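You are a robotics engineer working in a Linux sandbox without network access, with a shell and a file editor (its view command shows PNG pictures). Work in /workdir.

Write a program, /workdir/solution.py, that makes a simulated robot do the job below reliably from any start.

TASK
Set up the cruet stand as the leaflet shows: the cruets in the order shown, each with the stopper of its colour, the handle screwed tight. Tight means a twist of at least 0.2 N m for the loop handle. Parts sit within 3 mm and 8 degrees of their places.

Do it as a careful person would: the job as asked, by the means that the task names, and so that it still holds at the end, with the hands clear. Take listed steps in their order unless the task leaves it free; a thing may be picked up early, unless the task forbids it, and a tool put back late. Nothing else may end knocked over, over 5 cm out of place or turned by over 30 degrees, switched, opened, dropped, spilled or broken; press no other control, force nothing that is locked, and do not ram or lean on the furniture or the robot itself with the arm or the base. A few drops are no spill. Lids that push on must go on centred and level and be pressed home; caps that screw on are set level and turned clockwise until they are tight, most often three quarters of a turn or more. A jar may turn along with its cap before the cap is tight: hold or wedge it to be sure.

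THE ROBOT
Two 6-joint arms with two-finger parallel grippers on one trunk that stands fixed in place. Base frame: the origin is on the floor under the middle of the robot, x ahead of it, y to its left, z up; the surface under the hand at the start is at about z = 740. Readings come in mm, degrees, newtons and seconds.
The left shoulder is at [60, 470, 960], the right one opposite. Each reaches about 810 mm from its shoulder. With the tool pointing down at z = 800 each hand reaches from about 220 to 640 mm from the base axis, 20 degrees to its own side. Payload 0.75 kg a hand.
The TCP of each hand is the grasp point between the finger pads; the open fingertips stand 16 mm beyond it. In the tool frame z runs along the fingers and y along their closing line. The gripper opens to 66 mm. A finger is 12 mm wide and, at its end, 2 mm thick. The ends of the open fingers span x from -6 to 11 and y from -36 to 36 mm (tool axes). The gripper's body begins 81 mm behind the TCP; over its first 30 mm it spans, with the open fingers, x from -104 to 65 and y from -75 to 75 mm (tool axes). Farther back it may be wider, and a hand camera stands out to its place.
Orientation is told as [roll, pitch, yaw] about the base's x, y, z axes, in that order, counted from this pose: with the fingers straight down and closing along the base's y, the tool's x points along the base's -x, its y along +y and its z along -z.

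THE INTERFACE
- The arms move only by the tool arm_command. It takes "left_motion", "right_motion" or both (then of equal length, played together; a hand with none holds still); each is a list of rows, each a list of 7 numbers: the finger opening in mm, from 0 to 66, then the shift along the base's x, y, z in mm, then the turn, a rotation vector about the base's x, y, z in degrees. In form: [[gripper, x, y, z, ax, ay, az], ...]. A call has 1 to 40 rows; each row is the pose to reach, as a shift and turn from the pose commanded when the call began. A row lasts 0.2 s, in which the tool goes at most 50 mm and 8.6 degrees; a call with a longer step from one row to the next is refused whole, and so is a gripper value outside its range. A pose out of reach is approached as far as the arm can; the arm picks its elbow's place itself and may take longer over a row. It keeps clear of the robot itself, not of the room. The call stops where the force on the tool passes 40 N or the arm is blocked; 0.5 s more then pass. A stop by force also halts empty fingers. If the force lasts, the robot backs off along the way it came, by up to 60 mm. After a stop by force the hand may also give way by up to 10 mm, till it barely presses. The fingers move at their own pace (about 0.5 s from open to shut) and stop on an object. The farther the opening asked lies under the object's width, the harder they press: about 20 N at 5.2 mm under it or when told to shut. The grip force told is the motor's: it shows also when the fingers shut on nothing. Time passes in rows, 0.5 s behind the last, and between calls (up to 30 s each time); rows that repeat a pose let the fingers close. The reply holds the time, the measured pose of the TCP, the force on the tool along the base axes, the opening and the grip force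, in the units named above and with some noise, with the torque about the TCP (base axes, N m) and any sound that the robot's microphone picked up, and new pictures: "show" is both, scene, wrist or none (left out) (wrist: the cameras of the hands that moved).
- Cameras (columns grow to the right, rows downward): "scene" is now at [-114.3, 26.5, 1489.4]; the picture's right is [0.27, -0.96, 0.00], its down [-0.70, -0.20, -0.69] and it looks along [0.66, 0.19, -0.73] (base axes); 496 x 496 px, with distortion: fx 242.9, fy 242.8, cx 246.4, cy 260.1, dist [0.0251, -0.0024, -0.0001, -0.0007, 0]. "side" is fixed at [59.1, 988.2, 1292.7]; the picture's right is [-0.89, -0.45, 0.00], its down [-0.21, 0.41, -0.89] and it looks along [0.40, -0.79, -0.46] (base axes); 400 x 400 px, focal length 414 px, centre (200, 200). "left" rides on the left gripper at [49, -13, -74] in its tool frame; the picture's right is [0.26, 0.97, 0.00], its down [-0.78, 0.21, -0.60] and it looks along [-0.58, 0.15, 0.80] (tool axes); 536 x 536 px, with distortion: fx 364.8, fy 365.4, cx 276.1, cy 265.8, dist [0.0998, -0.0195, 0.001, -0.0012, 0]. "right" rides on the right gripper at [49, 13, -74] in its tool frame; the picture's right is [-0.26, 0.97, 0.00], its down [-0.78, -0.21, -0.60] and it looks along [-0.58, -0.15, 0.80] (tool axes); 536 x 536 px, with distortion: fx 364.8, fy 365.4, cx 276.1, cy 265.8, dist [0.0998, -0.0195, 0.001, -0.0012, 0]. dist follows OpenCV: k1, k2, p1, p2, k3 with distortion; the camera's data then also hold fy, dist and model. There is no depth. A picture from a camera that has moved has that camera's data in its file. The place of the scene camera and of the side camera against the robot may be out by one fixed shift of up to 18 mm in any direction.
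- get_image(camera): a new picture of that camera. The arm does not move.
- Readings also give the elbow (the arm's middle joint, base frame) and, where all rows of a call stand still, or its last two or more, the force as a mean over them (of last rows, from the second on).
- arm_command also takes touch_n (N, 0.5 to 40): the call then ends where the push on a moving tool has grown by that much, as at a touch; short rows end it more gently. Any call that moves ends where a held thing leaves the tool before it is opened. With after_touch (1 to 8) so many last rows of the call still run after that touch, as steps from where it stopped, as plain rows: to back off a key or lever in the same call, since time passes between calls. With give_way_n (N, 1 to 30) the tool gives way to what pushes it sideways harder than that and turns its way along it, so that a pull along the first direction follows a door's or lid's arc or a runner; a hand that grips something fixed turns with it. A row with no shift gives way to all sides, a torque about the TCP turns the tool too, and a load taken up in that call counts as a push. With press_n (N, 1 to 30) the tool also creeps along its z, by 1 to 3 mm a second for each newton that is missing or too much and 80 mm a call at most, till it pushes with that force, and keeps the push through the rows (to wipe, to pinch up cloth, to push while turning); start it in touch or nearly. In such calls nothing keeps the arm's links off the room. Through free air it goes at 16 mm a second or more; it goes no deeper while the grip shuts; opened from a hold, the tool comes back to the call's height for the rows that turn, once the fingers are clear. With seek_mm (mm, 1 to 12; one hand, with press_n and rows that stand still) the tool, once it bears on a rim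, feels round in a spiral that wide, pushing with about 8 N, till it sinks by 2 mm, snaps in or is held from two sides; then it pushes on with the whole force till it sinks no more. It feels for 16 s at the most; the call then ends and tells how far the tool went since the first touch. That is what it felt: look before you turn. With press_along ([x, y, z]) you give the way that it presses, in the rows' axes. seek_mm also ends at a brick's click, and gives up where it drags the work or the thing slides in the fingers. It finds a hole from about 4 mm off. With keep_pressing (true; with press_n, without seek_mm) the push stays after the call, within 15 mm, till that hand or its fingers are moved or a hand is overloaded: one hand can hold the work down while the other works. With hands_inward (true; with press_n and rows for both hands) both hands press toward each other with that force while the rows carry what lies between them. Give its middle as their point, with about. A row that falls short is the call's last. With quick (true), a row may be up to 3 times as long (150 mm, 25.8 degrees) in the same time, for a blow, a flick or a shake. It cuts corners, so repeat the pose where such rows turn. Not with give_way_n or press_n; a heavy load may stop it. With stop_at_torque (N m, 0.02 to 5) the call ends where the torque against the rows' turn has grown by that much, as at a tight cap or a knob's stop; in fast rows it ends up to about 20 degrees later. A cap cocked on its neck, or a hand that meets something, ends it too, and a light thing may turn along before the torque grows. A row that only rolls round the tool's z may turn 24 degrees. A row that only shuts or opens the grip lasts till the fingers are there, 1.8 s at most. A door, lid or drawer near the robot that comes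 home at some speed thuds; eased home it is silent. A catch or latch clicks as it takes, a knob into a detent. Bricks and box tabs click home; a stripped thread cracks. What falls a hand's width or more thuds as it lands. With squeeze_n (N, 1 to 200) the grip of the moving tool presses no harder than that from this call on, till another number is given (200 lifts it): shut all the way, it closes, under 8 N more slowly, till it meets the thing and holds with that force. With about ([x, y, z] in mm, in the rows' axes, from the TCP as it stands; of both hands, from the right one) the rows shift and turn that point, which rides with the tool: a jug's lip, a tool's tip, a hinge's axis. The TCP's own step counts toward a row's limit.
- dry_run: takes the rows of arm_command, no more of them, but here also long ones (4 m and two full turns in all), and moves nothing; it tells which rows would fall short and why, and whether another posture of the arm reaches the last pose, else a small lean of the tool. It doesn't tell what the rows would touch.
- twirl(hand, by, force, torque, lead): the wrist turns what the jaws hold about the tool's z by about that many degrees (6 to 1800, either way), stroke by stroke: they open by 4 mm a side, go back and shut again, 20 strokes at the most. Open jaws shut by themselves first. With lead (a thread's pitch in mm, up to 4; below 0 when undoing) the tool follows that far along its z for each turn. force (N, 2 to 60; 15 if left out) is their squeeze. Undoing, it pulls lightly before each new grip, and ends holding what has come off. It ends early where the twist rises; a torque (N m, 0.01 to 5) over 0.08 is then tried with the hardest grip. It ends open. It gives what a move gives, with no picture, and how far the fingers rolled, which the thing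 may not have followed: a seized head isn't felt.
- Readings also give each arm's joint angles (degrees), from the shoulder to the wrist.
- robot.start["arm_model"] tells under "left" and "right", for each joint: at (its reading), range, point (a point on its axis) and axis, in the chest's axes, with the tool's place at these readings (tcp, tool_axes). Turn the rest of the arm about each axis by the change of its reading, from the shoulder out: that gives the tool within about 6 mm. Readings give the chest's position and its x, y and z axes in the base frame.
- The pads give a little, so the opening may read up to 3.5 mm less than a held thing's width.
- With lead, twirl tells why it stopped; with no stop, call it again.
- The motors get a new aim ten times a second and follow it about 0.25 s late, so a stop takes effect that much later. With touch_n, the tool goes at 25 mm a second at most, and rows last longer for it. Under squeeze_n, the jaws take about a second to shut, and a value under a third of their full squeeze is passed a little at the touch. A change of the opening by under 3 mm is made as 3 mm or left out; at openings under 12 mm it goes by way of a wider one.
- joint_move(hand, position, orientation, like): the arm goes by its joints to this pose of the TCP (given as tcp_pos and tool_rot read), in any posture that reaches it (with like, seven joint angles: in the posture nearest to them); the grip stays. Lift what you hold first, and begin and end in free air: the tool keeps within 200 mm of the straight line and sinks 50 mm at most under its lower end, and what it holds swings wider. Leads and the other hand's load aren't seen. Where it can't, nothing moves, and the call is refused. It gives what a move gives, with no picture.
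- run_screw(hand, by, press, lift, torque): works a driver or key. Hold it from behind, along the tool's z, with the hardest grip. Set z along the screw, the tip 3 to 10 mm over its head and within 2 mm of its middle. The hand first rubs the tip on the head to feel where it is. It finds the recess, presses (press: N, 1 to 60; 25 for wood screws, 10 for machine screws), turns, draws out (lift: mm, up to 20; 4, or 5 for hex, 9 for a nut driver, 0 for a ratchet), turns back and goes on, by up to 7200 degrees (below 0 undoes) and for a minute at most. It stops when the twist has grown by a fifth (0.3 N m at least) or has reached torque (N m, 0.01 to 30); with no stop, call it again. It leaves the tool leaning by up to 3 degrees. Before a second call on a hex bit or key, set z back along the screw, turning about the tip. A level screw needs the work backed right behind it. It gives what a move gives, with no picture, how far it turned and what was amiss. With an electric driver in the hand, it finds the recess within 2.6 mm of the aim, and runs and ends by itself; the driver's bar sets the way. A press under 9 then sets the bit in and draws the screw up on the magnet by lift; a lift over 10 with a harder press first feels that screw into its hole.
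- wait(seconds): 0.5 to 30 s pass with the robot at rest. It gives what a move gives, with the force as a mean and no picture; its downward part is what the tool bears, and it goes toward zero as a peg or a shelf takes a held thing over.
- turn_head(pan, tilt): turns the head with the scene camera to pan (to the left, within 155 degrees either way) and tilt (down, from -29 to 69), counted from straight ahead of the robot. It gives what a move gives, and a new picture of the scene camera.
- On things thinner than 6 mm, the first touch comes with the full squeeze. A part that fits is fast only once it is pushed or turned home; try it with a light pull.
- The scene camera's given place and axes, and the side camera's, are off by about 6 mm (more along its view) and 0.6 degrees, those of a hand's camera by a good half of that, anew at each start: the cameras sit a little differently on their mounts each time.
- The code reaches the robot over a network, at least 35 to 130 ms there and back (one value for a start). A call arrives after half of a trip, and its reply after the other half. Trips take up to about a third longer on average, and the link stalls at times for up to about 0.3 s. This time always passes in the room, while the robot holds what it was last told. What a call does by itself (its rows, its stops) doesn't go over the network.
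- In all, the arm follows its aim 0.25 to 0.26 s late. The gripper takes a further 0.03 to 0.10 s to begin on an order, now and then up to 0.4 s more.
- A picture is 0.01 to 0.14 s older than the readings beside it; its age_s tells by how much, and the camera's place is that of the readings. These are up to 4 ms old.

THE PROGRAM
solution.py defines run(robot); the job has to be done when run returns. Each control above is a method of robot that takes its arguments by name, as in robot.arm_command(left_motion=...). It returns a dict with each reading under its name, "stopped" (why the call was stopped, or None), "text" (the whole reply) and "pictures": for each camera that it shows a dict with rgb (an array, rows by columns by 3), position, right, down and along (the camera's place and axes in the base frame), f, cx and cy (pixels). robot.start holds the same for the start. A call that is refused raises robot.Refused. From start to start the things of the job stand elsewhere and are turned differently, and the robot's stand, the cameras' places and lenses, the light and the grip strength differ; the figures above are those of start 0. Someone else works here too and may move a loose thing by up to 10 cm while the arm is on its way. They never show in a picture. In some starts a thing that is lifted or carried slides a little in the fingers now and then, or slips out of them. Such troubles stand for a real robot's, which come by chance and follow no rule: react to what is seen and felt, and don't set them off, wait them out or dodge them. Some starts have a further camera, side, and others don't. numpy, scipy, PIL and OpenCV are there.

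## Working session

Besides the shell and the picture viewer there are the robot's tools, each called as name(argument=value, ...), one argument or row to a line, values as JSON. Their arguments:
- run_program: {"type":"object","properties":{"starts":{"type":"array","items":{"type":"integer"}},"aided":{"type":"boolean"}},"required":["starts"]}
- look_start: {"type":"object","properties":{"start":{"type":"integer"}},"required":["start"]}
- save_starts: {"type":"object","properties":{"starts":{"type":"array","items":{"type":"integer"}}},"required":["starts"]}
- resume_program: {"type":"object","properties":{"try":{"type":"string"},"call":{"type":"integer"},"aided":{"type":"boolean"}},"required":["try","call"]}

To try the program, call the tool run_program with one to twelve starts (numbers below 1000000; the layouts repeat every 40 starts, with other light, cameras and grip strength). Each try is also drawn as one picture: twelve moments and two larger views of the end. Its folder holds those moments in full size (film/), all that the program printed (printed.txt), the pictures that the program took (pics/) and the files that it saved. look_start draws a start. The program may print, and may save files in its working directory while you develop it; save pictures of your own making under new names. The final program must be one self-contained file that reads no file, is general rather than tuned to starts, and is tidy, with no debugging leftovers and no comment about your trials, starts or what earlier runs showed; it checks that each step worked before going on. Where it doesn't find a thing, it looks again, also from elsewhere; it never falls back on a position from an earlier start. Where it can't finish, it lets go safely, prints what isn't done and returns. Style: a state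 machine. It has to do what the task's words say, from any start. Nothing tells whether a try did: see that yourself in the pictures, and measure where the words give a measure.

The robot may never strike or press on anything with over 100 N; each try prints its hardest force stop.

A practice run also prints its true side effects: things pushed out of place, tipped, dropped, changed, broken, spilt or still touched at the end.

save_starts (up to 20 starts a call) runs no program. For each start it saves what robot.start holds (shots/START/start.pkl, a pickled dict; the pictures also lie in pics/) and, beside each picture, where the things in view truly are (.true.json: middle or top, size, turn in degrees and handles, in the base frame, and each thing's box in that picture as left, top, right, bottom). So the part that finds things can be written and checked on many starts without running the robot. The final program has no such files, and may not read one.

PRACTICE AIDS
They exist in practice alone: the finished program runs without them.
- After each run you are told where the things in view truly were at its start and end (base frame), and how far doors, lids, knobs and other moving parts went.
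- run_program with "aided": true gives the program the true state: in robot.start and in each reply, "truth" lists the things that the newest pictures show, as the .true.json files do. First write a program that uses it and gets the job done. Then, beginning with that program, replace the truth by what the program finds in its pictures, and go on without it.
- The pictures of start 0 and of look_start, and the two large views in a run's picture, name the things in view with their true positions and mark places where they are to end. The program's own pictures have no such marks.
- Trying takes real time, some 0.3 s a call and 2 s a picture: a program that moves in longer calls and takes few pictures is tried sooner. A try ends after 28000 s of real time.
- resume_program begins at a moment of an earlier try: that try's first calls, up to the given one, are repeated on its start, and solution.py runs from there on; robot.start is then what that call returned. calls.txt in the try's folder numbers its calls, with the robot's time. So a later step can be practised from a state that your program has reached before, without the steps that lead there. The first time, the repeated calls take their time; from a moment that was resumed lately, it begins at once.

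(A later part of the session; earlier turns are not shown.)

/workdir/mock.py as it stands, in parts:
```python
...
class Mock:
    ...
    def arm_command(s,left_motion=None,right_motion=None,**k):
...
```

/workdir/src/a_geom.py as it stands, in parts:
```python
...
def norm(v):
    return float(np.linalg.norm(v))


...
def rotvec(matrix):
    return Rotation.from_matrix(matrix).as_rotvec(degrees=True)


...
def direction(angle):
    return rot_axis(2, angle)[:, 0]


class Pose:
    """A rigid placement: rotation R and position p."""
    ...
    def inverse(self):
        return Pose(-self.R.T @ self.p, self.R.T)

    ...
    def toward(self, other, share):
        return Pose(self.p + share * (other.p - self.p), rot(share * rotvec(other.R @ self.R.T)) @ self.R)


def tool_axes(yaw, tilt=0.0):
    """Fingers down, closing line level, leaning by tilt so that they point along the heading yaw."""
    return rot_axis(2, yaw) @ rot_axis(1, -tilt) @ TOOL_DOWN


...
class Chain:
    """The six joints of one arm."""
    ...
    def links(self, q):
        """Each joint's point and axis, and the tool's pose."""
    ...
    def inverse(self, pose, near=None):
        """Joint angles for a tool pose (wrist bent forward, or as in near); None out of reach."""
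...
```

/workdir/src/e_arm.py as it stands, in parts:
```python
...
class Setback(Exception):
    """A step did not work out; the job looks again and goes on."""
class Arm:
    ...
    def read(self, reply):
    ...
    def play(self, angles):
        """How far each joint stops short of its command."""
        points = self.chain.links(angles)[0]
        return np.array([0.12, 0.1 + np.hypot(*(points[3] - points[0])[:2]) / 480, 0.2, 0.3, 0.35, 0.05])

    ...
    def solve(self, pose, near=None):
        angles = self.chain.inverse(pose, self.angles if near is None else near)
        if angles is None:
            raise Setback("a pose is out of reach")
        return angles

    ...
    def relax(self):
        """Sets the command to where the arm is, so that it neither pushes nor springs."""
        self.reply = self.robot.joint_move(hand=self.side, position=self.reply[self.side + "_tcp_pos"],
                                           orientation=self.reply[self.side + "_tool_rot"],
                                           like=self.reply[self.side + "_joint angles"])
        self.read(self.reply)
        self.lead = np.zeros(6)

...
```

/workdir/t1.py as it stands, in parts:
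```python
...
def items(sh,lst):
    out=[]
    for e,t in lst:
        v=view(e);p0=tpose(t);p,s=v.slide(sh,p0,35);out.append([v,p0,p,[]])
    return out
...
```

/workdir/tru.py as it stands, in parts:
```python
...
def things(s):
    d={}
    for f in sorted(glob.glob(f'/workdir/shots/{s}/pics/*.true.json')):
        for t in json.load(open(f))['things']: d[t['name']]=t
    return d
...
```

```bash
cd /workdir && cat src/e_arm.py src/f_world.py
```

```text
# ---------------------------------------------------------------- moving an arm

class Setback(Exception):
    """A step did not work out; the job looks again and goes on."""


class Arm:
    """One arm. Its joints read wrong by an offset, and by a small part that holds only near one posture."""

    def __init__(self, robot, side):
        self.robot, self.side, self.chain = robot, side, Chain(side)
        self.offset, self.local, self.travel = np.zeros(6), np.zeros(6), 0.0
        self.lead = np.zeros(6)
        self.reading = None
        self.read(robot.start)
        self.opening, self.held = 66.0, None
        self.mount, self.mount_match = find_mount(robot.start["pictures"][side], self.pose, self.width)

    def read(self, reply):
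        turn = Rotation.from_euler("xyz", reply[self.side + "_tool_rot"], degrees=True).as_matrix()
        coarse = np.array(reply[self.side + "_joint angles"])[[0, 1, 3, 4, 5, 6]]
        fine = self.chain.inverse(Pose(reply[self.side + "_tcp_pos"], turn @ TOOL_DOWN), coarse)
        reading = coarse if fine is None or abs(fine - coarse).max() > 0.5 else fine
        if self.reading is not None:
            self.travel += abs(reading - self.reading).max()
        self.reading, self.width = reading, reply[self.side + "_gripper_width"]
        self.force, self.moment = np.array(reply[self.side + "_force"]), np.array(reply[self.side + "_moment"])

    @property
    def memory(self):
        return np.exp(-self.travel / 30)

    @property
    def angles(self):
        return self.reading + self.offset + self.local * self.memory

    @property
    def pose(self):
        return self.chain.forward(self.angles)

    def play(self, angles):
        """How far each joint stops short of its command."""
        points = self.chain.links(angles)[0]
        return np.array([0.12, 0.1 + np.hypot(*(points[3] - points[0])[:2]) / 480, 0.2, 0.3, 0.35, 0.05])

    def follow(self, path, touching=False, **options):
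        """Plays true joint angles, a row each, with every joint's command led by its play. Tells if it was stopped."""
        error, previous, lead = self.angles - self.reading, self.angles, self.lead
        last = begin = self.chain.forward(self.reading + lead)
        rows = []
        for angles in path:
            play, step = self.play(angles), angles - previous
            lead = np.clip(lead + np.clip(abs(step) / 0.06, 0, 1) * (np.sign(step) * play - lead), -play, play)
            command, previous = angles - error + lead, angles
            pose = self.chain.forward(command)
            parts = int(max(norm(pose.p - last.p) / 48, norm(rotvec(pose.R @ last.R.T)) / 8.3)) + 1
            for part in range(1, parts + 1):
                row = last.toward(pose, part / parts)
                rows.append([float(v) for v in (self.opening, *(row.p - begin.p), *rotvec(row.R @ begin.R.T))])
            last = pose
        self.reply = self.robot.arm_command(**{self.side + "_motion": rows}, **options)
        self.read(self.reply)
        stopped = self.reply["stopped"]
        self.lead = np.zeros(6) if stopped else command - self.reading
        if not touching:
            self.lead = np.clip(self.lead, -self.play(self.angles), self.play(self.angles))
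        return stopped

    def solve(self, pose, near=None):
        angles = self.chain.inverse(pose, self.angles if near is None else near)
        if angles is None:
            raise Setback("a pose is out of reach")
        return angles

    def line(self, target, step):
        """Joint angles along the straight way to a pose, slowing toward its end."""
        start, path = self.pose, [self.angles]
        count = int(max(norm(target.p - start.p) / step, norm(rotvec(target.R @ start.R.T)) / 6)) + 2
        for share in 1 - (1 - np.arange(1, count + 1) / count) ** 1.5:
            path.append(self.solve(start.toward(target, share), path[-1]))
        return path[1:]

    def run(self, path):
        for first in range(0, len(path), 24):
            if self.follow(path[first:first + 24]):
                raise Setback("the %s arm was stopped: %s" % (self.side, self.reply["stopped"]))

    def go(self, target, step=25):
        self.run(self.line(target, step))

    def swing_to(self, goal):
        """To these joint angles, all joints in step."""
        start = self.angles
        count = int(max(norm(self.chain.forward(goal).p - self.pose.p) / 32, abs(goal - start).max() / 5.5)) + 2
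        self.run([start + (goal - start) * (1 - np.cos(np.pi * k / count)) / 2 for k in range(1, count + 1)])

    def carrying(self, point, shift, level=False):
        """Joint angles that shift a point of the tool by the large joints alone, since the wrist sticks and slips.

        A level shift leaves the height free and spares the shoulder, which has the most play."""
        angles, goal = self.angles, self.pose(point) + shift
        joints, ways = ([0, 2], [0, 1]) if level else ([0, 1, 2], [0, 1, 2])
        for _ in range(3):
            points, axes, pose = self.chain.links(angles)
            rates = np.radians(np.cross(axes, pose(point) - points))[np.ix_(joints, ways)]
            angles[joints] += np.linalg.solve(rates @ rates.T + 0.01 * np.eye(len(joints)), rates @ (goal - pose(point))[ways])
        return angles

    def settle(self, target, point=(0, 0, 0), within=0.6, height_within=2.5, tries=5):
        """Works a point of the tool to where it is when the tool has the target pose."""
        for _ in range(2):
            if norm(rotvec(target.R @ self.pose.R.T)) > 1.5:
                self.run([self.solve(target)] * 2)
        for _ in range(tries):
            miss = target(point) - self.pose(point)
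            if norm(miss[:2]) < within and abs(miss[2]) < height_within:
                break
            self.run([self.carrying(point, miss, level=abs(miss[2]) < height_within)] * 2)

    def relax(self):
        """Sets the command to where the arm is, so that it neither pushes nor springs."""
        self.reply = self.robot.joint_move(hand=self.side, position=self.reply[self.side + "_tcp_pos"],
                                           orientation=self.reply[self.side + "_tool_rot"],
                                           like=self.reply[self.side + "_joint angles"])
        self.read(self.reply)
        self.lead = np.zeros(6)

    def set_opening(self, opening, **options):
        self.opening = opening
        self.follow([self.angles] * 3, touching=True, **options)

    def take_picture(self):
        self.follow([self.angles], show="wrist")
        return View(self.reply["pictures"][self.side], self.pose @ self.mount)


# ---------------------------------------------------------------- what is known of the things and the arms' errors

JOINT_OFFSETS = np.array([0.8, 0.8, 0.9, 2.5, 1.3, 1.5])
LOCAL_ERRORS = np.array([0.12, 0.2, 0.2, 0.25, 0.25, 0.3])


class Thing:
    """A part of the set. It has a pose while it is known to rest somewhere, and a grip while a hand holds it."""

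    def __init__(self, kind, colour=None):
        self.kind, self.colour, self.shape = kind, colour, SHAPES[kind]
        self.name = "%s %s" % (colour, kind) if colour else kind
        self.pose = self.grip = None
        self.seated = False


class World:
    """A Kalman filter over the poses of the things and the joint errors of both arms."""

    def __init__(self, arms, things):
        self.arms, self.things = arms, things
        self.block = {arm: np.arange(12) + 12 * k for k, arm in enumerate(arms)}
        self.block.update({thing: np.arange(6) + 12 * len(arms) + 6 * k for k, thing in enumerate(things)})
        self.covariance = np.diag(np.r_[np.tile(np.r_[JOINT_OFFSETS, LOCAL_ERRORS], len(arms)), np.ones(6 * len(things))] ** 2)

    def put(self, thing, pose, covariance):
        block = self.block[thing]
        self.covariance[block], self.covariance[:, block] = 0, 0
        self.covariance[np.ix_(block, block)] = covariance
        thing.pose = pose

    def loosen(self, things, shift, turn):
        """These things may have slid together over the table."""
        rates = np.zeros((len(self.covariance), 3))
        for thing in things:
            arm = thing.pose(thing.shape.middle) - things[0].pose.p
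            rates[self.block[thing]] = [[shift, 0, -np.radians(turn) * arm[1]], [0, shift, np.radians(turn) * arm[0]],
                                        [0, 0, 0], [0, 0, 0], [0, 0, 0], [0, 0, turn]]
        self.covariance += rates @ rates.T

    def fade(self, arm):
        """What was learnt of the arm's local error fades as it moves on."""
        block, kept = self.block[arm][6:], arm.memory
        self.covariance[block] *= kept
        self.covariance[:, block] *= kept
        self.covariance[block, block] += (1 - kept ** 2) * LOCAL_ERRORS ** 2
        arm.local, arm.travel = arm.local * kept, 0.0

    def rates(self, arm, thing):
        """How each error moves the thing as the arm's camera sees it."""
        points, axes, _ = arm.chain.links(arm.angles)
        joints = np.r_[np.radians(np.cross(axes, thing.pose(thing.shape.middle) - points)).T, axes.T]
        rates = np.zeros((6, len(self.covariance)))
        rates[:, self.block[arm]], rates[:, self.block[thing]] = np.tile(-joints, 2), np.eye(6)
        return rates

    def doubt(self, arm, thing):
        rates = self.rates(arm, thing)
        return rates @ self.covariance @ rates.T + spread(0.5, 0.5)

    def learn(self, arm, thing, sighting):
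        """Takes a sighting in, unless it is at odds with what is known."""
        sight = sighting.pose(thing.shape.middle) - (arm.pose @ arm.mount).p
        noise = np.linalg.inv(sighting.information + np.linalg.inv(spread(30, 30)))
        miss = pose_change(thing.pose, sighting.pose, thing.shape) + noise @ sighting.pull
        noise += spread(0.15 + 0.001 * norm(sight), 0.5)
        noise[:3, :3] += np.outer(sight, sight) * 0.008 ** 2
        rates = self.rates(arm, thing)
        weight = np.linalg.inv(rates @ self.covariance @ rates.T + noise)
        self.surprise = miss @ weight @ miss
        if self.surprise > 30:
            return False
        gain = self.covariance @ rates.T @ weight
        change = gain @ miss
        self.covariance -= gain @ rates @ self.covariance
        self.covariance = (self.covariance + self.covariance.T) / 2
        for each in self.arms:
            each.offset, each.local = each.offset + change[self.block[each][:6]], each.local + change[self.block[each][6:]]
        for each in self.things:
            if each.pose:
                each.pose = changed_pose(each.pose, change[self.block[each]], each.shape)
        return True

    def blockers(self, arm, apart=None):
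        placed = [(thing.shape, thing.pose) for thing in self.things if thing.pose and thing is not apart]
        held = [(arm.held.shape, arm.pose @ arm.held.grip)] if arm.held and arm.held is not apart else []
        return [(make_fingers(arm.width, 0.6), arm.pose)] + held + placed

    def sight(self, arm, view, thing):
        """Fits a thing near where it is thought to be."""
        doubt, blockers = self.doubt(arm, thing), self.blockers(arm, thing)
        pose = view.slide(thing.shape, thing.pose, 3 * np.sqrt(np.linalg.eigvalsh(doubt[:3, :3])[-1]), blockers)
        return view.fit(thing.shape, thing.pose, doubt, blockers, pose)
```

```bash
cd /workdir; cat exp_base.py exp1.py; cat lib.py vw.py tru.py mock.py
```

```text
import pickle
COLOURS=['blue','yellow','green','pink']
TN={'stand':'cruet stand','frame':'ring frame','handle':'loop handle'}
class Tap:
    def __init__(s,robot): s.robot=robot; s.start=robot.start; s.Refused=robot.Refused; s.log=[]; s.tag=''; s.truth={t['name']:t for t in robot.start.get('truth',[])}
    def __getattr__(s,n):
        def f(**k):
            r=getattr(s.robot,n)(**k); s.log.append(dict(call=n,k=k,r=r,tag=s.tag))
            s.truth.update({t['name']:t for t in r.get('truth',[])})
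            return r
        return f
def tpose(t):
    if t['name']=='loop handle' and t['tilt']>80:
        x=direction(t['yaw']); z=np.cross(x,UP)*np.sin(np.radians(t['tilt']))+UP*np.cos(np.radians(t['tilt']))
        R=np.c_[x,np.cross(z,x),z]; return Pose(np.array(t['centre'])-R[:,2]*50.5,R)
    return Pose([*t['centre'][:2],t['foot_top_z'][0]],rot([0,0,t['yaw']]))
np.set_printoptions(suppress=True,precision=1,linewidth=200)
class Exp:
    def __init__(s,robot):
        s.tap=Tap(robot); s.L,s.R=Arm(s.tap,'left'),Arm(s.tap,'right')
        s.things=[Thing('stand'),Thing('frame'),Thing('handle')]+[Thing(k,c) for k in('cruet','stopper') for c in COLOURS]
        s.by={t.name:t for t in s.things}; s.W=World([s.L,s.R],s.things); s.views=[]
        for t in s.things: s.retruth(t)
    def tr(s,t): return s.tap.truth.get(TN.get(t.name,t.name))
    def trs(s,t): x=s.tr(t); return '%s c%s yaw %s tilt %s z%s'%(t.name,x['centre'],x['yaw'],x['tilt'],x['foot_top_z'])
    def retruth(s,t):
        x=s.tr(t)
        if x and (x['tilt']<3 or t.kind=='handle'): s.W.put(t,tpose(x),spread([.5,.5,.3],[.2,.2,1]))
    def look(s,arm,tag=''):
        s.tap.tag=tag; v=arm.take_picture(); s.W.fade(arm); out=[]
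        for t in s.things:
            x=s.tr(t)
            if t.pose and x and norm(tpose(x).p-t.pose.p)>8: print('moved:',tag,s.trs(t)); t.pose=None; s.retruth(t)
        if arm.held:
            t=arm.held; e=arm.pose@t.grip; g=v.fit(t.shape,e,spread(2,4),s.W.blockers(arm,t),v.slide(t.shape,e,3,s.W.blockers(arm,t)))
            out.append('held %.2f/%.2f d%s'%(g.match,g.share,pose_change(e,g.pose,t.shape))); t.grip=arm.pose.inverse()@g.pose
        for t in sorted([t for t in s.things if t.pose],key=lambda t:norm(t.pose.p-arm.pose.p)-100*(t.kind=='stand')):
            if v.contour(t.shape,t.pose,s.W.blockers(arm,t))[3]<.25: continue
            g=s.W.sight(arm,v,t); ok=g.match>.2 and s.W.learn(arm,t,g); v.pose=arm.pose@arm.mount
            if not ok: out.append('%s? %.2f %.0f'%(t.name,g.match,getattr(s.W,'surprise',0)))
        s.views.append(dict(tag=tag,n=len(s.tap.log)-1,side=arm.side,cam=v.pose,tool=arm.pose,w=arm.width,poses={t.name:(t.pose or (arm.pose@t.grip if arm.held is t else None)) for t in s.things}))
        if out: print(' ',tag,'; '.join(out))
        return v
    def save(s):
        V=[{**d,'cam':(d['cam'].p,d['cam'].R),'tool':(d['tool'].p,d['tool'].R),'poses':{k:(p.p,p.R) for k,p in d['poses'].items() if p}} for d in s.views]
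        pickle.dump(dict(log=s.tap.log,views=V),open('log.pkl','wb'))
    def over(s,arm,T,z=None):
        z=max(T.p[2],arm.pose.p[2]) if z is None else z
        if arm.pose.p[2]<z-3: arm.go(Pose([*arm.pose.p[:2],z],arm.pose.R))
        arm.swing_to(arm.chain.inverse(Pose([*T.p[:2],z],T.R)))
        if z>T.p[2]+1: arm.go(T)
    def grasp_pose(s,t,yaw,tilt,height,depth):
        R=tool_axes(yaw,tilt); return Pose(t.pose([0,0,height])-R@[1.5,0,depth],R)
    def pick(s,arm,t,fn,opening,z=None):
        arm.opening=opening
        while True:
            p=t.pose.p
            s.over(arm,fn().raised(90),z); s.look(arm,'hover90')
            if norm(t.pose.p-p)>8: continue
            arm.go(fn().raised(35)); s.look(arm,'hover35')
            if norm(t.pose.p-p)>8: continue
            arm.settle(fn().raised(33),height_within=8); arm.follow(arm.line(fn(),5),touch_n=15); arm.settle(fn(),within=1); s.look(arm,'at')
            if norm(t.pose.p-p)>8: continue
            arm.settle(fn(),within=1); break
        print('pick',t.name,'miss',arm.pose.inverse()(fn().p),rotvec(arm.pose.R@fn().R.T))
        arm.set_opening(0); t.grip=arm.pose.inverse()@t.pose; t.grip.p[1]-=t.grip(t.shape.middle)[1]; t.pose=None; arm.held=t
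        print(' width',arm.width,arm.reply[arm.side+'_finger_force'])
        arm.go(arm.pose.raised(40)); s.look(arm,'lifted'); print(' ',s.trs(t),'est',(arm.pose@t.grip).p,angle_between((arm.pose@t.grip).axis,UP))
    def state(s,arm,tag):
        t=arm.held; P=arm.pose@t.grip if t else arm.pose
        print(tag,P.p,'tilt %.1f'%angle_between(P.axis,UP if t else -UP),'F',arm.force,'M',np.array2string(arm.moment,precision=2),'w',arm.width,arm.reply['stopped'])
def run(robot):
    E=Exp(robot); L=E.L; fr,st=E.by['frame'],E.by['stand']
    try:
        E.look(L,'start')
        rad=lambda p:heading(p-L.chain.shoulder)
        near=lambda t,a:a+wrap(heading(t.pose.R[:,0])-a,90)
        E.pick(L,fr,lambda:E.grasp_pose(fr,near(fr,rad(fr.pose.p)),0,13,7),38)
        def tgt(h,dx=0,dy=0,a=0):
            y=near(st,rad(st.pose.p)); g=fr.grip; k=round(wrap(heading((tool_axes(y)@g.R)[:,0])-heading(st.pose.R[:,0]))/90)
            return st.pose@Pose([dx,dy,h],rot_axis(2,90*k+a))@g.inverse()
        def rel(tag):
            P=st.pose.inverse()@L.pose@fr.grip; print('  ',tag,P.p,'yaw %.1f tilt %.1f'%(wrap(heading(P.R[:,0]),90),angle_between(P.axis,UP)),'F',L.force,(L.reply['stopped'] or '')[:18],L.reply['clock']); return P.p[2]
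        E.over(L,tgt(110),900); E.look(L,'over'); 
        for dx,dy,a in((0,0,0),(1.5,0,0),(0,-1.5,0),(0,0,5),(0,0,-9),(0,0,14),(-1.3,1.3,4)):
            print('trial',dx,dy,a)
            L.go(tgt(95,0,0,a)); L.go(tgt(84,0,0,a)); E.W.loosen([st],1,1); E.look(L,'near'); L.settle(tgt(83,0,0,a),fr.grip.p); rel('ready')
            L.go(tgt(68,dx,dy,a),6); L.settle(tgt(67,dx,dy,a),fr.grip.p); rel('stud')
            L.follow(L.line(L.pose.raised(-32),2),touching=True,touch_n=12); z=rel('touch')
            if z>46:
                L.follow([L.angles]*10,touching=True,press_n=10); z=rel('press')
            if z>46:
                L.follow([L.angles]*4,touching=True,press_n=8,seek_mm=3); z=rel('seek')
            L.relax(); rel('relaxed')
            E.W.loosen([st],1,1); E.look(L,'down'); rel('seen'); print('  ',E.trs(fr),E.trs(st))
            L.go(L.pose.raised(88-z),8); rel('out')
    finally: E.save()
import glob as _g
for _f in sorted(_g.glob('/workdir/src/[a-z]_*.py')): exec(compile(open(_f).read(),_f,'exec'))
from lg import *
from tru import *
def tool_of(r,side): return Pose(r[side+'_tcp_pos'],Rotation.from_euler('xyz',r[side+'_tool_rot'],degrees=True).as_matrix()@TOOL_DOWN)
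def draw(v,im,shape,pose,blockers=(),col=(0,255,0),scale=1,org=(0,0)):
    for p in v.contour(shape,pose,blockers)[1]: cv2.circle(im,tuple(np.round(((p-org+.5)*scale-.5)*4).astype(int)),3,col,-1,cv2.LINE_AA,2)
from lib import *
import sys
def LOG(n): return pickle.load(open(rundir(n)+'/log.pkl','rb'))
def mkview(G,d):
    return View(G['log'][d['n']]['r']['pictures'][d['side']],Pose(*d['cam']))
def overlay(G,d,size=536,marks=True):
    v=mkview(G,d); im=gam(v.rgb[...,::-1].copy(),.8); sc=size/536; im=cv2.resize(im,None,fx=sc,fy=sc,interpolation=cv2.INTER_CUBIC if sc>1 else cv2.INTER_AREA)
    items=[(SHAPES[k.split()[-1]],Pose(*p)) for k,p in d['poses'].items()]; F=(make_fingers(d['w'],.6),Pose(*d['tool']))
    if marks:
        for s,p in items: draw(v,im,s,p,[F]+[o for o in items if o[1] is not p],scale=sc)
    return im
if __name__=='__main__':
    G=LOG(int(sys.argv[1])); ids=eval(sys.argv[2]) if len(sys.argv)>2 else range(len(G['views'])); size=int(sys.argv[3]) if len(sys.argv)>3 else 500
    ids=list(ids)
    mont([overlay(G,G['views'][i],size,len(sys.argv)<=4) for i in ids],'v/a.jpg',max(1,1600//size),None,['%d %s'%(i,G['views'][i]['tag']) for i in ids])
import json,glob,pickle,numpy as np
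def things(s):
    d={}
    for f in sorted(glob.glob(f'/workdir/shots/{s}/pics/*.true.json')):
        for t in json.load(open(f))['things']: d[t['name']]=t
    return d
def start(s): return pickle.load(open(f'/workdir/shots/{s}/start.pkl','rb'))
import sys,runpy,os,pickle,numpy as np
sys.path.insert(0,'/workdir/src');sys.path.insert(0,'/workdir')
from a_geom import *
from tru import *
class Refused(Exception): pass
class Mock:
    Refused=Refused
    def __init__(s,n):
        s.start=start(n); s.T=list(things(n).values()); s.start['truth']=s.T; s.st={}; s.n=0; s.pics=0
        for h in('left','right'):
            s.st[h]=[Pose(s.start[h+'_tcp_pos'],TOOL_DOWN),np.array(s.start[h+'_joint angles'])[[0,1,3,4,5,6]],66.]
    def rep(s):
        r=dict(s.start); s.n+=1
        for h,(P,q,g) in s.st.items():
            r[h+'_tcp_pos']=list(P.p); r[h+'_tool_rot']=list(Rotation.from_matrix(P.R@TOOL_DOWN).as_euler('xyz',degrees=True)); r[h+'_joint angles']=list(np.insert(q,2,0)); r[h+'_gripper_width']=g
        return r
    def arm_command(s,left_motion=None,right_motion=None,**k):
        for h,m in(('left',left_motion),('right',right_motion)):
            if m:
                assert len(m)<=40,len(m); P0=s.st[h][0]
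                for row in m:
                    P=Pose(P0.p+row[1:4],rot(row[4:])@P0.R); q=Chain(h).inverse(P,s.st[h][1])
                    if q is None or (q<JOINT_LOW).any() or (q>JOINT_HIGH).any(): print('call',s.n,h,'out of reach',P.p.round(),q if q is None else q.round()); continue
                    s.st[h]=[P,q,row[0]]
        return s.rep()
    def get_image(s,camera): s.pics+=1; return s.rep()
    def __getattr__(s,n): return lambda **k:s.rep()
if __name__=='__main__':
    g=runpy.run_path('/workdir/solution.py'); os.makedirs('/tmp/mock',exist_ok=True); os.chdir('/tmp/mock'); m=Mock(int(sys.argv[1])); g['run'](m); print('ok',m.n,'calls',m.pics,'pics')
```

View /workdir/start0/pics/000_scene.png

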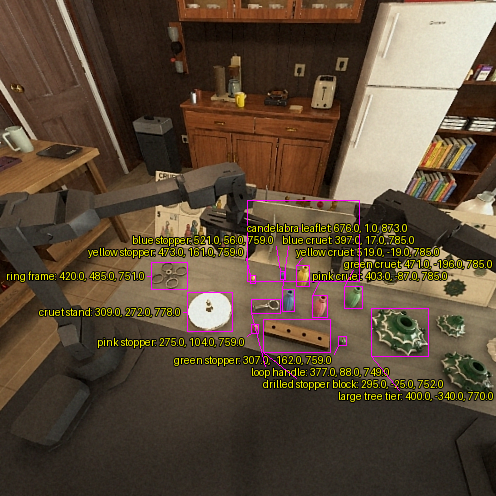

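View /workdir/start0/pics/000_left.png

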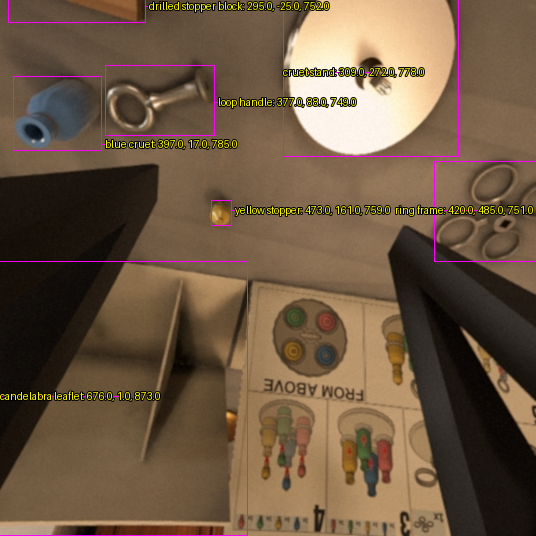

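```bash
cd /workdir && cat lg.py mont.py plot.py exp2.py; ls runs runs/014* ; python3 -c "
from tru import *
for k,t in things(0).items(): print(k,t)
"
```

```text
import pickle,sys,glob,numpy as np,cv2
sys.path.insert(0,'/workdir/src')
from mont import mont
np.set_printoptions(suppress=True,linewidth=190,precision=2)
def rundir(n): return glob.glob('/workdir/runs/%03d_*'%n)[0]
def load(n): return pickle.load(open(rundir(n)+'/log.pkl','rb'))
def shots(n): return [e for e in load(n) if e['tag'].endswith('.img')]
def img(e): return e['r']['pictures'][e['side']]['rgb'][...,::-1].copy()
def gam(im,g=0.6): return (255*(im/255.)**g).astype(np.uint8)
import sys,cv2,numpy as np
def mont(ims,out,cols=3,size=None,labels=None):
    ims=[cv2.imread(i) if isinstance(i,str) else i for i in ims]
    if size: ims=[cv2.resize(i,(size,int(size*i.shape[0]/i.shape[1])),interpolation=cv2.INTER_CUBIC if size>i.shape[1] else cv2.INTER_AREA) for i in ims]
    H=max(i.shape[0] for i in ims);W=max(i.shape[1] for i in ims)
    rows=(len(ims)+cols-1)//cols
    M=np.zeros((rows*H,cols*W,3),np.uint8)
    for k,i in enumerate(ims):
        M[k//cols*H:k//cols*H+i.shape[0],k%cols*W:k%cols*W+i.shape[1]]=i
        if labels: cv2.putText(M,str(labels[k]),(k%cols*W+3,k//cols*H+14),0,0.45,(0,255,255),1,cv2.LINE_AA)
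    cv2.imwrite(out,M,[cv2.IMWRITE_JPEG_QUALITY,92] if out.endswith('jpg') else [])
if __name__=='__main__':
    fs=sys.argv[4:]
    mont(fs,sys.argv[1],int(sys.argv[2]),int(sys.argv[3]),[f.split('/')[-1][:-4] for f in fs])
import numpy as np,cv2
def scatter(x,y,c=None,w=400,h=300,title='',line=False):
    im=np.full((h,w,3),255,np.uint8);x=np.array(x,float);y=np.array(y,float)
    x0,x1,y0,y1=x.min(),x.max()+1e-9,y.min(),y.max()+1e-9
    X=40+(x-x0)/(x1-x0)*(w-50);Y=h-20-(y-y0)/(y1-y0)*(h-40)
    cols=[(200,0,0),(0,0,220),(0,150,0),(0,0,0),(200,0,200),(0,180,220),(180,180,0)]
    for i in range(len(x)):
        cv2.circle(im,(int(X[i]),int(Y[i])),2,cols[int(c[i])%7 if c is not None else 0],-1)
        if line and i: cv2.line(im,(int(X[i-1]),int(Y[i-1])),(int(X[i]),int(Y[i])),(170,170,170))
    for t,p in((f'{x0:.2f}',(35,h-5)),(f'{x1:.2f}',(w-50,h-5)),(f'{y0:.2f}',(0,h-20)),(f'{y1:.2f}',(0,25)),(title,(80,12))):cv2.putText(im,t,p,0,.4,(0,0,0),1,cv2.LINE_AA)
    return im
def run(robot):
    tap=Tap(robot); out=[]; rng=np.random.default_rng(1)
    for side in('left','right'):
        A=Arm(tap,side); A.reply=robot.start; sg=A.chain.sign
        for k in range(14):
            while True:
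                r=rng.uniform(300,660); h=rng.uniform(-10,35)*sg; tilt=rng.choice([0,0,20,45,-20]); 
                q=A.chain.inverse(Pose([*(A.chain.shoulder+r*direction(h))[:2],rng.uniform(1000,1040) if r<520 else 1070],tool_axes(h+rng.uniform(-90,90),tilt)))
                if q is not None and q[4]>20 and q[4]<110 and q[2]>35 and abs(q[3])<100 and q[1]>-30: break
            A.swing_to(q); A.relax(); c=A.reading.copy()
            for d in(-1,1,-1,1):
                goal=c+d*(5 if k>=0 else 3)*np.array([1,1,1,1,1,1.]); b=A.chain.forward(c); rows=[]
                for u in(.3,.6,.85,1):
                    P=A.chain.forward(c+(goal-c)*u); rows.append([66.,*map(float,P.p-b.p),*map(float,rotvec(P.R@b.R.T))])
                q0=A.reading; rep=tap.arm_command(**{side+'_motion':rows}); A.read(rep); A.reply=rep; c=goal
                out.append((side,d,A.reading.copy(),c-A.reading,A.reading-q0,A.force))
                if rep['stopped']: print(rep['stopped']); break
            A.lead=np.zeros(6)
        A.swing_to(A.chain.inverse(Pose([330,-470*sg,1050],tool_axes(0))))
    pickle.dump(out,open('play.pkl','wb'))
runs:
003_start0
004_start1
005_start2
006_start7
007_start7
008_start12
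009_start29
010_start29
011_start2
012_start2
013_start2
014_start2
014_start29
014_start5

runs/014_start2:
calls.txt
film
film.png
pics
play.pkl
printed.txt
solution.py

runs/014_start29:
calls.txt
film
film.png
pics
play.pkl
printed.txt
solution.py

runs/014_start5:
calls.txt
film
film.png
pics
play.pkl
printed.txt
solution.py
cruet stand {'name': 'cruet stand', 'centre': [309.0, 272.0, 778.0], 'size': [150.0, 150.0, 77.0], 'yaw': 158.0, 'tilt': 0, 'foot_top_z': [740.0, 817.0], 'box': [215, 236, 285, 287]}
ring frame {'name': 'ring frame', 'centre': [420.0, 485.0, 751.0], 'size': [115.0, 113.0, 22.0], 'yaw': 85.0, 'tilt': 0, 'foot_top_z': [740.0, 762.0], 'box': [117, 284, 192, 338]}
pink cruet {'name': 'pink cruet', 'centre': [403.0, -87.0, 785.0], 'size': [38.0, 38.0, 90.0], 'yaw': 58.0, 'tilt': 0, 'foot_top_z': [740.0, 830.0], 'box': [257, 163, 270, 195]}
pink stopper {'name': 'pink stopper', 'centre': [275.0, 104.0, 759.0], 'size': [21.0, 21.0, 38.0], 'yaw': -178.0, 'tilt': 0, 'foot_top_z': [740.0, 778.0], 'box': [283, 219, 292, 234]}
green cruet {'name': 'green cruet', 'centre': [471.0, -196.0, 785.0], 'size': [38.0, 38.0, 90.0], 'yaw': 62.0, 'tilt': 0, 'foot_top_z': [740.0, 830.0], 'box': [248, 148, 260, 177]}
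green stopper {'name': 'green stopper', 'centre': [307.0, -162.0, 759.0], 'size': [21.0, 21.0, 38.0], 'yaw': 56.0, 'tilt': 0, 'foot_top_z': [740.0, 778.0], 'box': [298, 177, 305, 187]}
yellow cruet {'name': 'yellow cruet', 'centre': [519.0, -19.0, 785.0], 'size': [38.0, 38.0, 90.0], 'yaw': -21.0, 'tilt': 0, 'foot_top_z': [740.0, 830.0], 'box': [211, 164, 224, 197]}
yellow stopper {'name': 'yellow stopper', 'centre': [473.0, 161.0, 759.0], 'size': [21.0, 21.0, 38.0], 'yaw': -74.0, 'tilt': 0, 'foot_top_z': [740.0, 778.0], 'box': [200, 212, 209, 227]}
blue cruet {'name': 'blue cruet', 'centre': [397.0, 17.0, 785.0], 'size': [38.0, 38.0, 90.0], 'yaw': -131.0, 'tilt': 0, 'foot_top_z': [740.0, 830.0], 'box': [245, 177, 260, 211]}
blue stopper {'name': 'blue stopper', 'centre': [521.0, 56.0, 759.0], 'size': [21.0, 21.0, 38.0], 'yaw': 54.0, 'tilt': 0, 'foot_top_z': [740.0, 778.0], 'box': [202, 192, 209, 205]}
loop handle {'name': 'loop handle', 'centre': [377.0, 88.0, 749.0], 'size': [47.0, 28.0, 101.0], 'yaw': 31.0, 'tilt': 96, 'foot_top_z': [730.0, 768.0], 'box': [240, 210, 259, 232]}
drilled stopper block {'name': 'drilled stopper block', 'centre': [295.0, -25.0, 752.0], 'size': [200.0, 45.0, 24.0], 'yaw': -90.0, 'tilt': 0, 'foot_top_z': [740.0, 764.0], 'box': [273, 186, 310, 226]}
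large tree tier {'name': 'large tree tier', 'centre': [400.0, -340.0, 770.0], 'size': [161.0, 158.0, 61.0], 'yaw': -79.0, 'tilt': 0, 'foot_top_z': [740.0, 801.0], 'box': [263, 145, 312, 171]}
candelabra leaflet {'name': 'candelabra leaflet', 'centre': [676.0, 1.0, 873.0], 'size': [420.0, 193.0, 265.0], 'yaw': 90.0, 'tilt': 0, 'foot_top_z': [740.0, 1005.0], 'box': [122, 88, 224, 225]}
```

```bash
cd /workdir && python3 - <<'E'
import re
s=open('src/e_arm.py').read()
a=s.index("    def play(self, angles):"); b=s.index("    def solve(")
s=s[:a]+'''    def lead(self, angles, way):
        """By how much the commands lead the joints against friction and weight; way is 1 forward, -1 backward."""
        points, _, pose = self.chain.links(angles)
        masses = np.array([points[2], points[3], points[3] + 110 * pose.axis]) - points[0]
        weight = masses @ direction(self.chain.sign * angles[0]) @ [0.5, 0.4, 1.0]
        backward = np.array([-0.15, -0.3 - 0.0026 * weight, -0.62, -0.2, -0.34, -0.08])
        forward = np.array([0.15, -0.1, 0.03, 0.17, 0.24, 0.16])
        return (forward + backward + way * (forward - backward)) / 2

    def follow(self, path, **options):
        """Plays true joint angles, a row each. Tells why it was stopped, if it was."""
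        error, previous = self.angles - self.reading, self.angles
        surplus = self.command - self.reading - self.lead(previous, self.way)
        last = begin = self.chain.forward(self.command)
        rows = []
        for angles in path:
            step, previous = angles - previous, angles
            self.way, surplus = np.clip(self.way + step / 0.03, -1, 1), surplus * np.exp(-abs(step) / 8)
            self.command = angles - error + self.lead(angles, self.way) + surplus
            pose = self.chain.forward(self.command)
            parts = int(max(norm(pose.p - last.p) / 48, norm(rotvec(pose.R @ last.R.T)) / 8.3)) + 1
            for part in range(1, parts + 1):
                row = last.toward(pose, part / parts)
                rows.append([float(v) for v in (self.opening, *(row.p - begin.p), *rotvec(row.R @ begin.R.T))])
            last = pose
        reply = self.robot.arm_command(**{self.side + "_motion": rows}, **options)
        self.read(reply)
        if reply["stopped"] or "press_n" in options:
            self.relax()
        return reply["stopped"]

'''+s[b:]
s=s.replace('''        self.lead = np.zeros(6)
        self.reading = None
        self.read(robot.start)
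''','''        self.reading = None
        self.read(robot.start)
        self.relax()
''')
s=s.replace("        self.reading, self.width = reading,","        self.reply, self.reading, self.width = reply, reading,")
s=s.replace('''            if self.follow(path[first:first + 24]):
                raise Setback("the %s arm was stopped: %s" % (self.side, self.reply["stopped"]))''','''            stopped = self.follow(path[first:first + 24])
            if stopped:
                raise Setback("the %s arm was stopped: %s" % (self.side, stopped))''')
a=s.index("        self.reply = self.robot.joint_move("); b=s.index("    def set_opening")
s=s[:a]+'''        position, turn, like = (self.reply[self.side + key] for key in ("_tcp_pos", "_tool_rot", "_joint angles"))
        self.command, self.way = self.reading, np.array([0.0, 1, 1, 0, 0, 0])
        self.read(self.robot.joint_move(hand=self.side, position=position, orientation=turn, like=like))

'''+s[b:]
s=s.replace("* 3, touching=True, **options)","* 3, **options)")
open('src/e_arm.py','w').write(s)
E
python3 - <<'E'
from tru import *
for s in range(40):
    T=things(s); L=np.array([60,470]);R=np.array([60,-470])
    d=lambda n,S:int(np.hypot(*(np.array(T[n]['centre'][:2])-S))) if n in T else 0
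    C=['blue','yellow','green','pink']
    h=T.get('loop handle')
    print(s,'st',d('cruet stand',L),'fr',d('ring frame',L),'h',d('loop handle',L),d('loop handle',R),h and int(h['yaw']),'cr',[min(d(c+' cruet',L),d(c+' cruet',R))*(1 if d(c+' cruet',L)<d(c+' cruet',R) else -1) for c in C],'sp',[min(d(c+' stopper',L),d(c+' stopper',R))*(1 if d(c+' stopper',L)<d(c+' stopper',R) else -1) for c in C],'lying' if any(T[c+' stopper']['tilt']>20 for c in C if c+' stopper' in T) else '', T['drilled stopper block']['centre'][:2],T['drilled stopper block']['yaw'])
E
```

```text
0 st 318 fr 360 h 496 641 31 cr [564, -643, -493, -514] sp [619, 515, -394, 424]  [295.0, -25.0] -90.0
1 st 575 fr 496 h 356 857 15 cr [659, -428, -687, -500] sp [-588, -610, 511, 469] lying [502.0, -73.0] -89.0
2 st 417 fr 323 h 489 603 103 cr [-433, 650, 540, -553] sp [-626, 607, -478, -575]  [345.0, -75.0] -90.0
3 st 642 fr 511 h 357 779 163 cr [-406, -504, -598, -544] sp [-298, -269, -483, -520]  [345.0, -225.0] -90.0
4 st 557 fr 461 h 354 773 121 cr [419, -492, 490, -494] sp [-384, -372, -601, -290] lying [345.0, -175.0] -90.0
5 st 690 fr 587 h 447 841 -120 cr [508, -603, -400, -474] sp [539, -461, -534, 521]  [345.0, -225.0] -90.0
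6 st 503 fr 359 h 688 648 -118 cr [426, -389, 590, -565] sp [-530, 513, -463, -474] lying [364.0, -152.0] -88.0
7 st 565 fr 380 h 697 741 11 cr [-522, -674, -545, 462] sp [638, 469, -348, -453]  [395.0, -75.0] -90.0
8 st 500 fr 403 h 351 760 66 cr [-512, 492, 554, 636] sp [-486, 483, -600, -621]  [345.0, -75.0] -90.0
9 st 628 fr 512 h 437 728 -172 cr [-581, -552, -488, -540] sp [-465, 496, -496, -413]  [395.0, -175.0] -90.0
10 st 577 fr 385 h 307 774 -153 cr [-634, -327, 534, 481] sp [-584, -461, -594, -514]  [345.0, -125.0] -90.0
11 st 454 fr 423 h 557 781 174 cr [-525, -491, -592, 693] sp [-476, -376, -425, 592]  [345.0, -75.0] -90.0
12 st 494 fr 447 h 295 927 87 cr [-596, 573, -575, -341] sp [-465, 465, 601, 400]  [345.0, -75.0] -90.0
13 st 634 fr 506 h 384 689 -90 cr [-547, -412, -454, -501] sp [-489, -385, 540, 497]  [345.0, -225.0] -90.0
14 st 469 fr 476 h 344 938 -170 cr [-615, -542, -679, -509] sp [621, 633, -502, -555]  [345.0, -75.0] -90.0
15 st 599 fr 496 h 428 718 -144 cr [-486, -623, 467, -493] sp [-258, 520, -520, 655]  [345.0, -225.0] -90.0
16 st 593 fr 320 h 416 643 -19 cr [-525, -533, 524, -629] sp [-513, -463, 542, -452]  [345.0, -125.0] -90.0
17 st 631 fr 487 h 388 715 -104 cr [-641, -499, -499, -586] sp [473, -507, -485, 533]  [395.0, -225.0] -90.0
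18 st 621 fr 473 h 374 713 -83 cr [-541, -323, -419, -418] sp [-567, -512, 522, -260]  [345.0, -225.0] -90.0
19 st 503 fr 430 h 426 682 51 cr [-590, 616, 637, -526] sp [366, -392, -444, 352]  [345.0, -25.0] -90.0
20 st 531 fr 465 h 610 470 59 cr [-480, -632, -524, -567] sp [516, -365, -376, -338]  [345.0, -225.0] -90.0
21 st 571 fr 506 h 394 776 -143 cr [-598, -675, -537, -448] sp [541, -574, -376, -522]  [395.0, -175.0] -90.0
22 st 435 fr 463 h 339 778 -87 cr [-513, -328, -466, -541] sp [565, 583, 598, -482]  [345.0, -125.0] -90.0
23 st 493 fr 444 h 350 737 -52 cr [592, -580, 500, -499] sp [-389, 577, -510, -538]  [345.0, -125.0] -90.0
24 st 448 fr 479 h 341 793 -79 cr [-576, -451, -646, -599] sp [-525, 617, -513, 570]  [345.0, -125.0] -90.0
25 st 582 fr 527 h 349 769 -104 cr [-525, -419, -590, -427] sp [-547, -358, -510, -458]  [395.0, -175.0] -90.0
26 st 602 fr 481 h 598 480 55 cr [-513, -544, -599, -673] sp [-509, -318, -514, -560]  [395.0, -225.0] -90.0
27 st 654 fr 470 h 504 736 27 cr [-453, -596, 557, -519] sp [-299, -344, -395, 463]  [345.0, -225.0] -90.0
28 st 547 fr 320 h 369 707 -59 cr [-524, -646, 470, -326] sp [548, -356, -413, -512]  [345.0, -125.0] -90.0
29 st 488 fr 376 h 341 742 -114 cr [-634, 521, 632, 394] sp [-486, -364, 448, 460]  [345.0, -25.0] -90.0
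30 st 527 fr 487 h 354 799 20 cr [487, -506, -441, -639] sp [419, 623, -529, -435]  [345.0, -125.0] -90.0
31 st 553 fr 485 h 435 715 -157 cr [-604, -654, 638, -427] sp [-685, 515, 593, -379]  [395.0, -75.0] -90.0
32 st 574 fr 552 h 394 849 -93 cr [-587, -369, -592, -558] sp [452, -705, -614, -541] lying [360.0, -143.0] -95.0
33 st 639 fr 551 h 419 799 -44 cr [-470, -603, -574, -578] sp [-569, -523, 503, -615]  [395.0, -175.0] -90.0
34 st 481 fr 377 h 374 731 117 cr [-506, 585, -634, 614] sp [537, -472, 589, 491]  [395.0, 25.0] -90.0
35 st 527 fr 451 h 374 735 175 cr [-440, 693, -433, -625] sp [-378, 619, 491, -531]  [345.0, -125.0] -90.0
36 st 544 fr 394 h 423 643 -153 cr [-524, -383, -638, -540] sp [-504, -326, -547, -692]  [345.0, -125.0] -90.0
37 st 563 fr 307 h 375 744 -178 cr [-480, -300, -608, -599] sp [526, 492, -498, -463]  [345.0, -125.0] -90.0
38 st 588 fr 432 h 394 721 -93 cr [-365, -549, 532, -576] sp [470, -532, -339, -590]  [345.0, -125.0] -90.0
39 st 515 fr 388 h 572 752 131 cr [-564, -405, 629, -548] sp [-650, -538, -318, 370]  [345.0, -175.0] -90.0
```

```bash
cd /workdir && python3 - <<'E'
from lib import *
for k,t in things(29).items(): print(k,t['centre'],t['size'],t['yaw'],t['tilt'])
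C=Chain('left'); h=things(29)['loop handle']; p=np.array(h['centre'])
for yaw,tilt in ((h['yaw']+90,45),(h['yaw']-90,-35)):
    print(C.inverse(Pose(p,tool_axes(yaw,tilt))))
for yaw in range(-180,180,30):
    print(yaw,C.inverse(Pose(p+[0,0,40],tool_axes(yaw,-51))),C.inverse(Pose(p+[0,0,40],tool_axes(yaw,61))))
E
ls runs/013_start2/film runs/013_start2/pics | head -30; cat runs/013_start2/calls.txt | head -5
```

```text
cruet stand [483.0, 226.0, 778.0] [150.0, 150.0, 77.0] 32.0 0
ring frame [435.0, 435.0, 751.0] [115.0, 113.0, 22.0] -85.0 0
pink cruet [322.0, 175.0, 785.0] [38.0, 38.0, 90.0] 61.0 0
pink stopper [347.0, 110.0, 759.0] [21.0, 21.0, 38.0] 145.0 0
green cruet [524.0, 40.0, 785.0] [38.0, 38.0, 90.0] -179.0 0
green stopper [293.0, 87.0, 759.0] [21.0, 21.0, 38.0] 139.0 0
yellow cruet [408.0, 82.0, 785.0] [38.0, 38.0, 90.0] 171.0 0
yellow stopper [306.0, -201.0, 759.0] [21.0, 21.0, 38.0] -143.0 0
blue cruet [508.0, -21.0, 785.0] [38.0, 38.0, 90.0] -9.0 0
blue stopper [463.0, -197.0, 759.0] [21.0, 21.0, 38.0] -126.0 0
loop handle [304.0, 231.0, 749.0] [47.0, 28.0, 101.0] -114.0 96
drilled stopper block [345.0, -25.0, 752.0] [200.0, 45.0, 24.0] -90.0 0
cruet leaflet [724.0, 429.0, 873.0] [420.0, 193.0, 265.0] -90.0 0
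large tree tier [450.0, -340.0, 770.0] [161.0, 158.0, 61.0] -79.0 0
candelabra leaflet [726.0, 1.0, 873.0] [420.0, 193.0, 265.0] 90.0 0
[  57.65   29.97  147.53 -144.88   42.94  177.97]
[  54.08   24.82  144.19 -139.03   26.01  -12.58]
-180 [ 69.62  25.25 140.72 -98.59  47.46 -17.96] [  29.72   51.46   84.1    26.19  100.7  -159.31]
-150 [ 70.91  31.14 123.49 -62.19  59.63 -29.19] [  20.99   44.36  100.95   43.01   85.1  -153.66]
-120 [ 65.98  38.37 105.82 -40.42  75.93 -29.22] [  14.83   37.05  120.59   64.87   68.82 -156.82]
-90 [ 58.24  44.98  90.83 -24.14  90.53 -21.52] [  14.77   31.96  139.87  100.18   59.23 -170.8 ]
-60 [49.26 49.1  81.8  -8.44 99.51 -8.21] [ 29.25  31.49 153.92 150.61  65.69 176.97]
-30 [39.92 49.18 81.61  7.8  99.69  7.6 ] [  58.56   31.54  154.25 -152.79   66.13 -176.97]
0 [30.91 45.2  90.34 23.53 91.02 21.09] [  73.82   31.84  140.57 -101.94   59.15  171.51]
30 [ 23.1   38.66 105.15  39.71  76.56  29.04] [ 74.14  36.79 121.38 -65.95  68.24 157.16]
60 [ 18.02  31.41 122.78  61.12  60.24  29.38] [ 68.13  44.07 101.7  -43.73  84.43 153.6 ]
90 [ 18.96  25.43 140.1   96.76  47.74  18.62] [ 59.47  51.21  84.67 -26.84 100.16 158.94]
120 [ 32.15  22.7  152.44 150.1   46.74   3.11] [ 49.67  55.89  74.08  -9.63 110.36 171.57]
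150 [  55.82   22.67  152.72 -152.37   46.88   -2.75] [  39.54   55.99   73.86    8.91  110.58 -172.19]
runs/013_start2/film:
00_0s.png
01_16s.png
02_32s.png
03_43s.png
04_76s.png
05_93s.png
06_112s.png
07_132s.png
08_156s.png
09_183s.png
10_223s.png
11_260s.png

runs/013_start2/pics:
000_left.json
000_left.png
000_right.json
000_right.png
000_scene.json
000_scene.png
000_side.json
000_side.png
001_left.json
001_left.png
005_left.json
005_left.png
007_left.json
007_left.png
021_left.json
1 1.1 s arm_command
2 5.7 s arm_command
3 7.9 s arm_command
4 8.6 s arm_command
5 10.1 s arm_command
```

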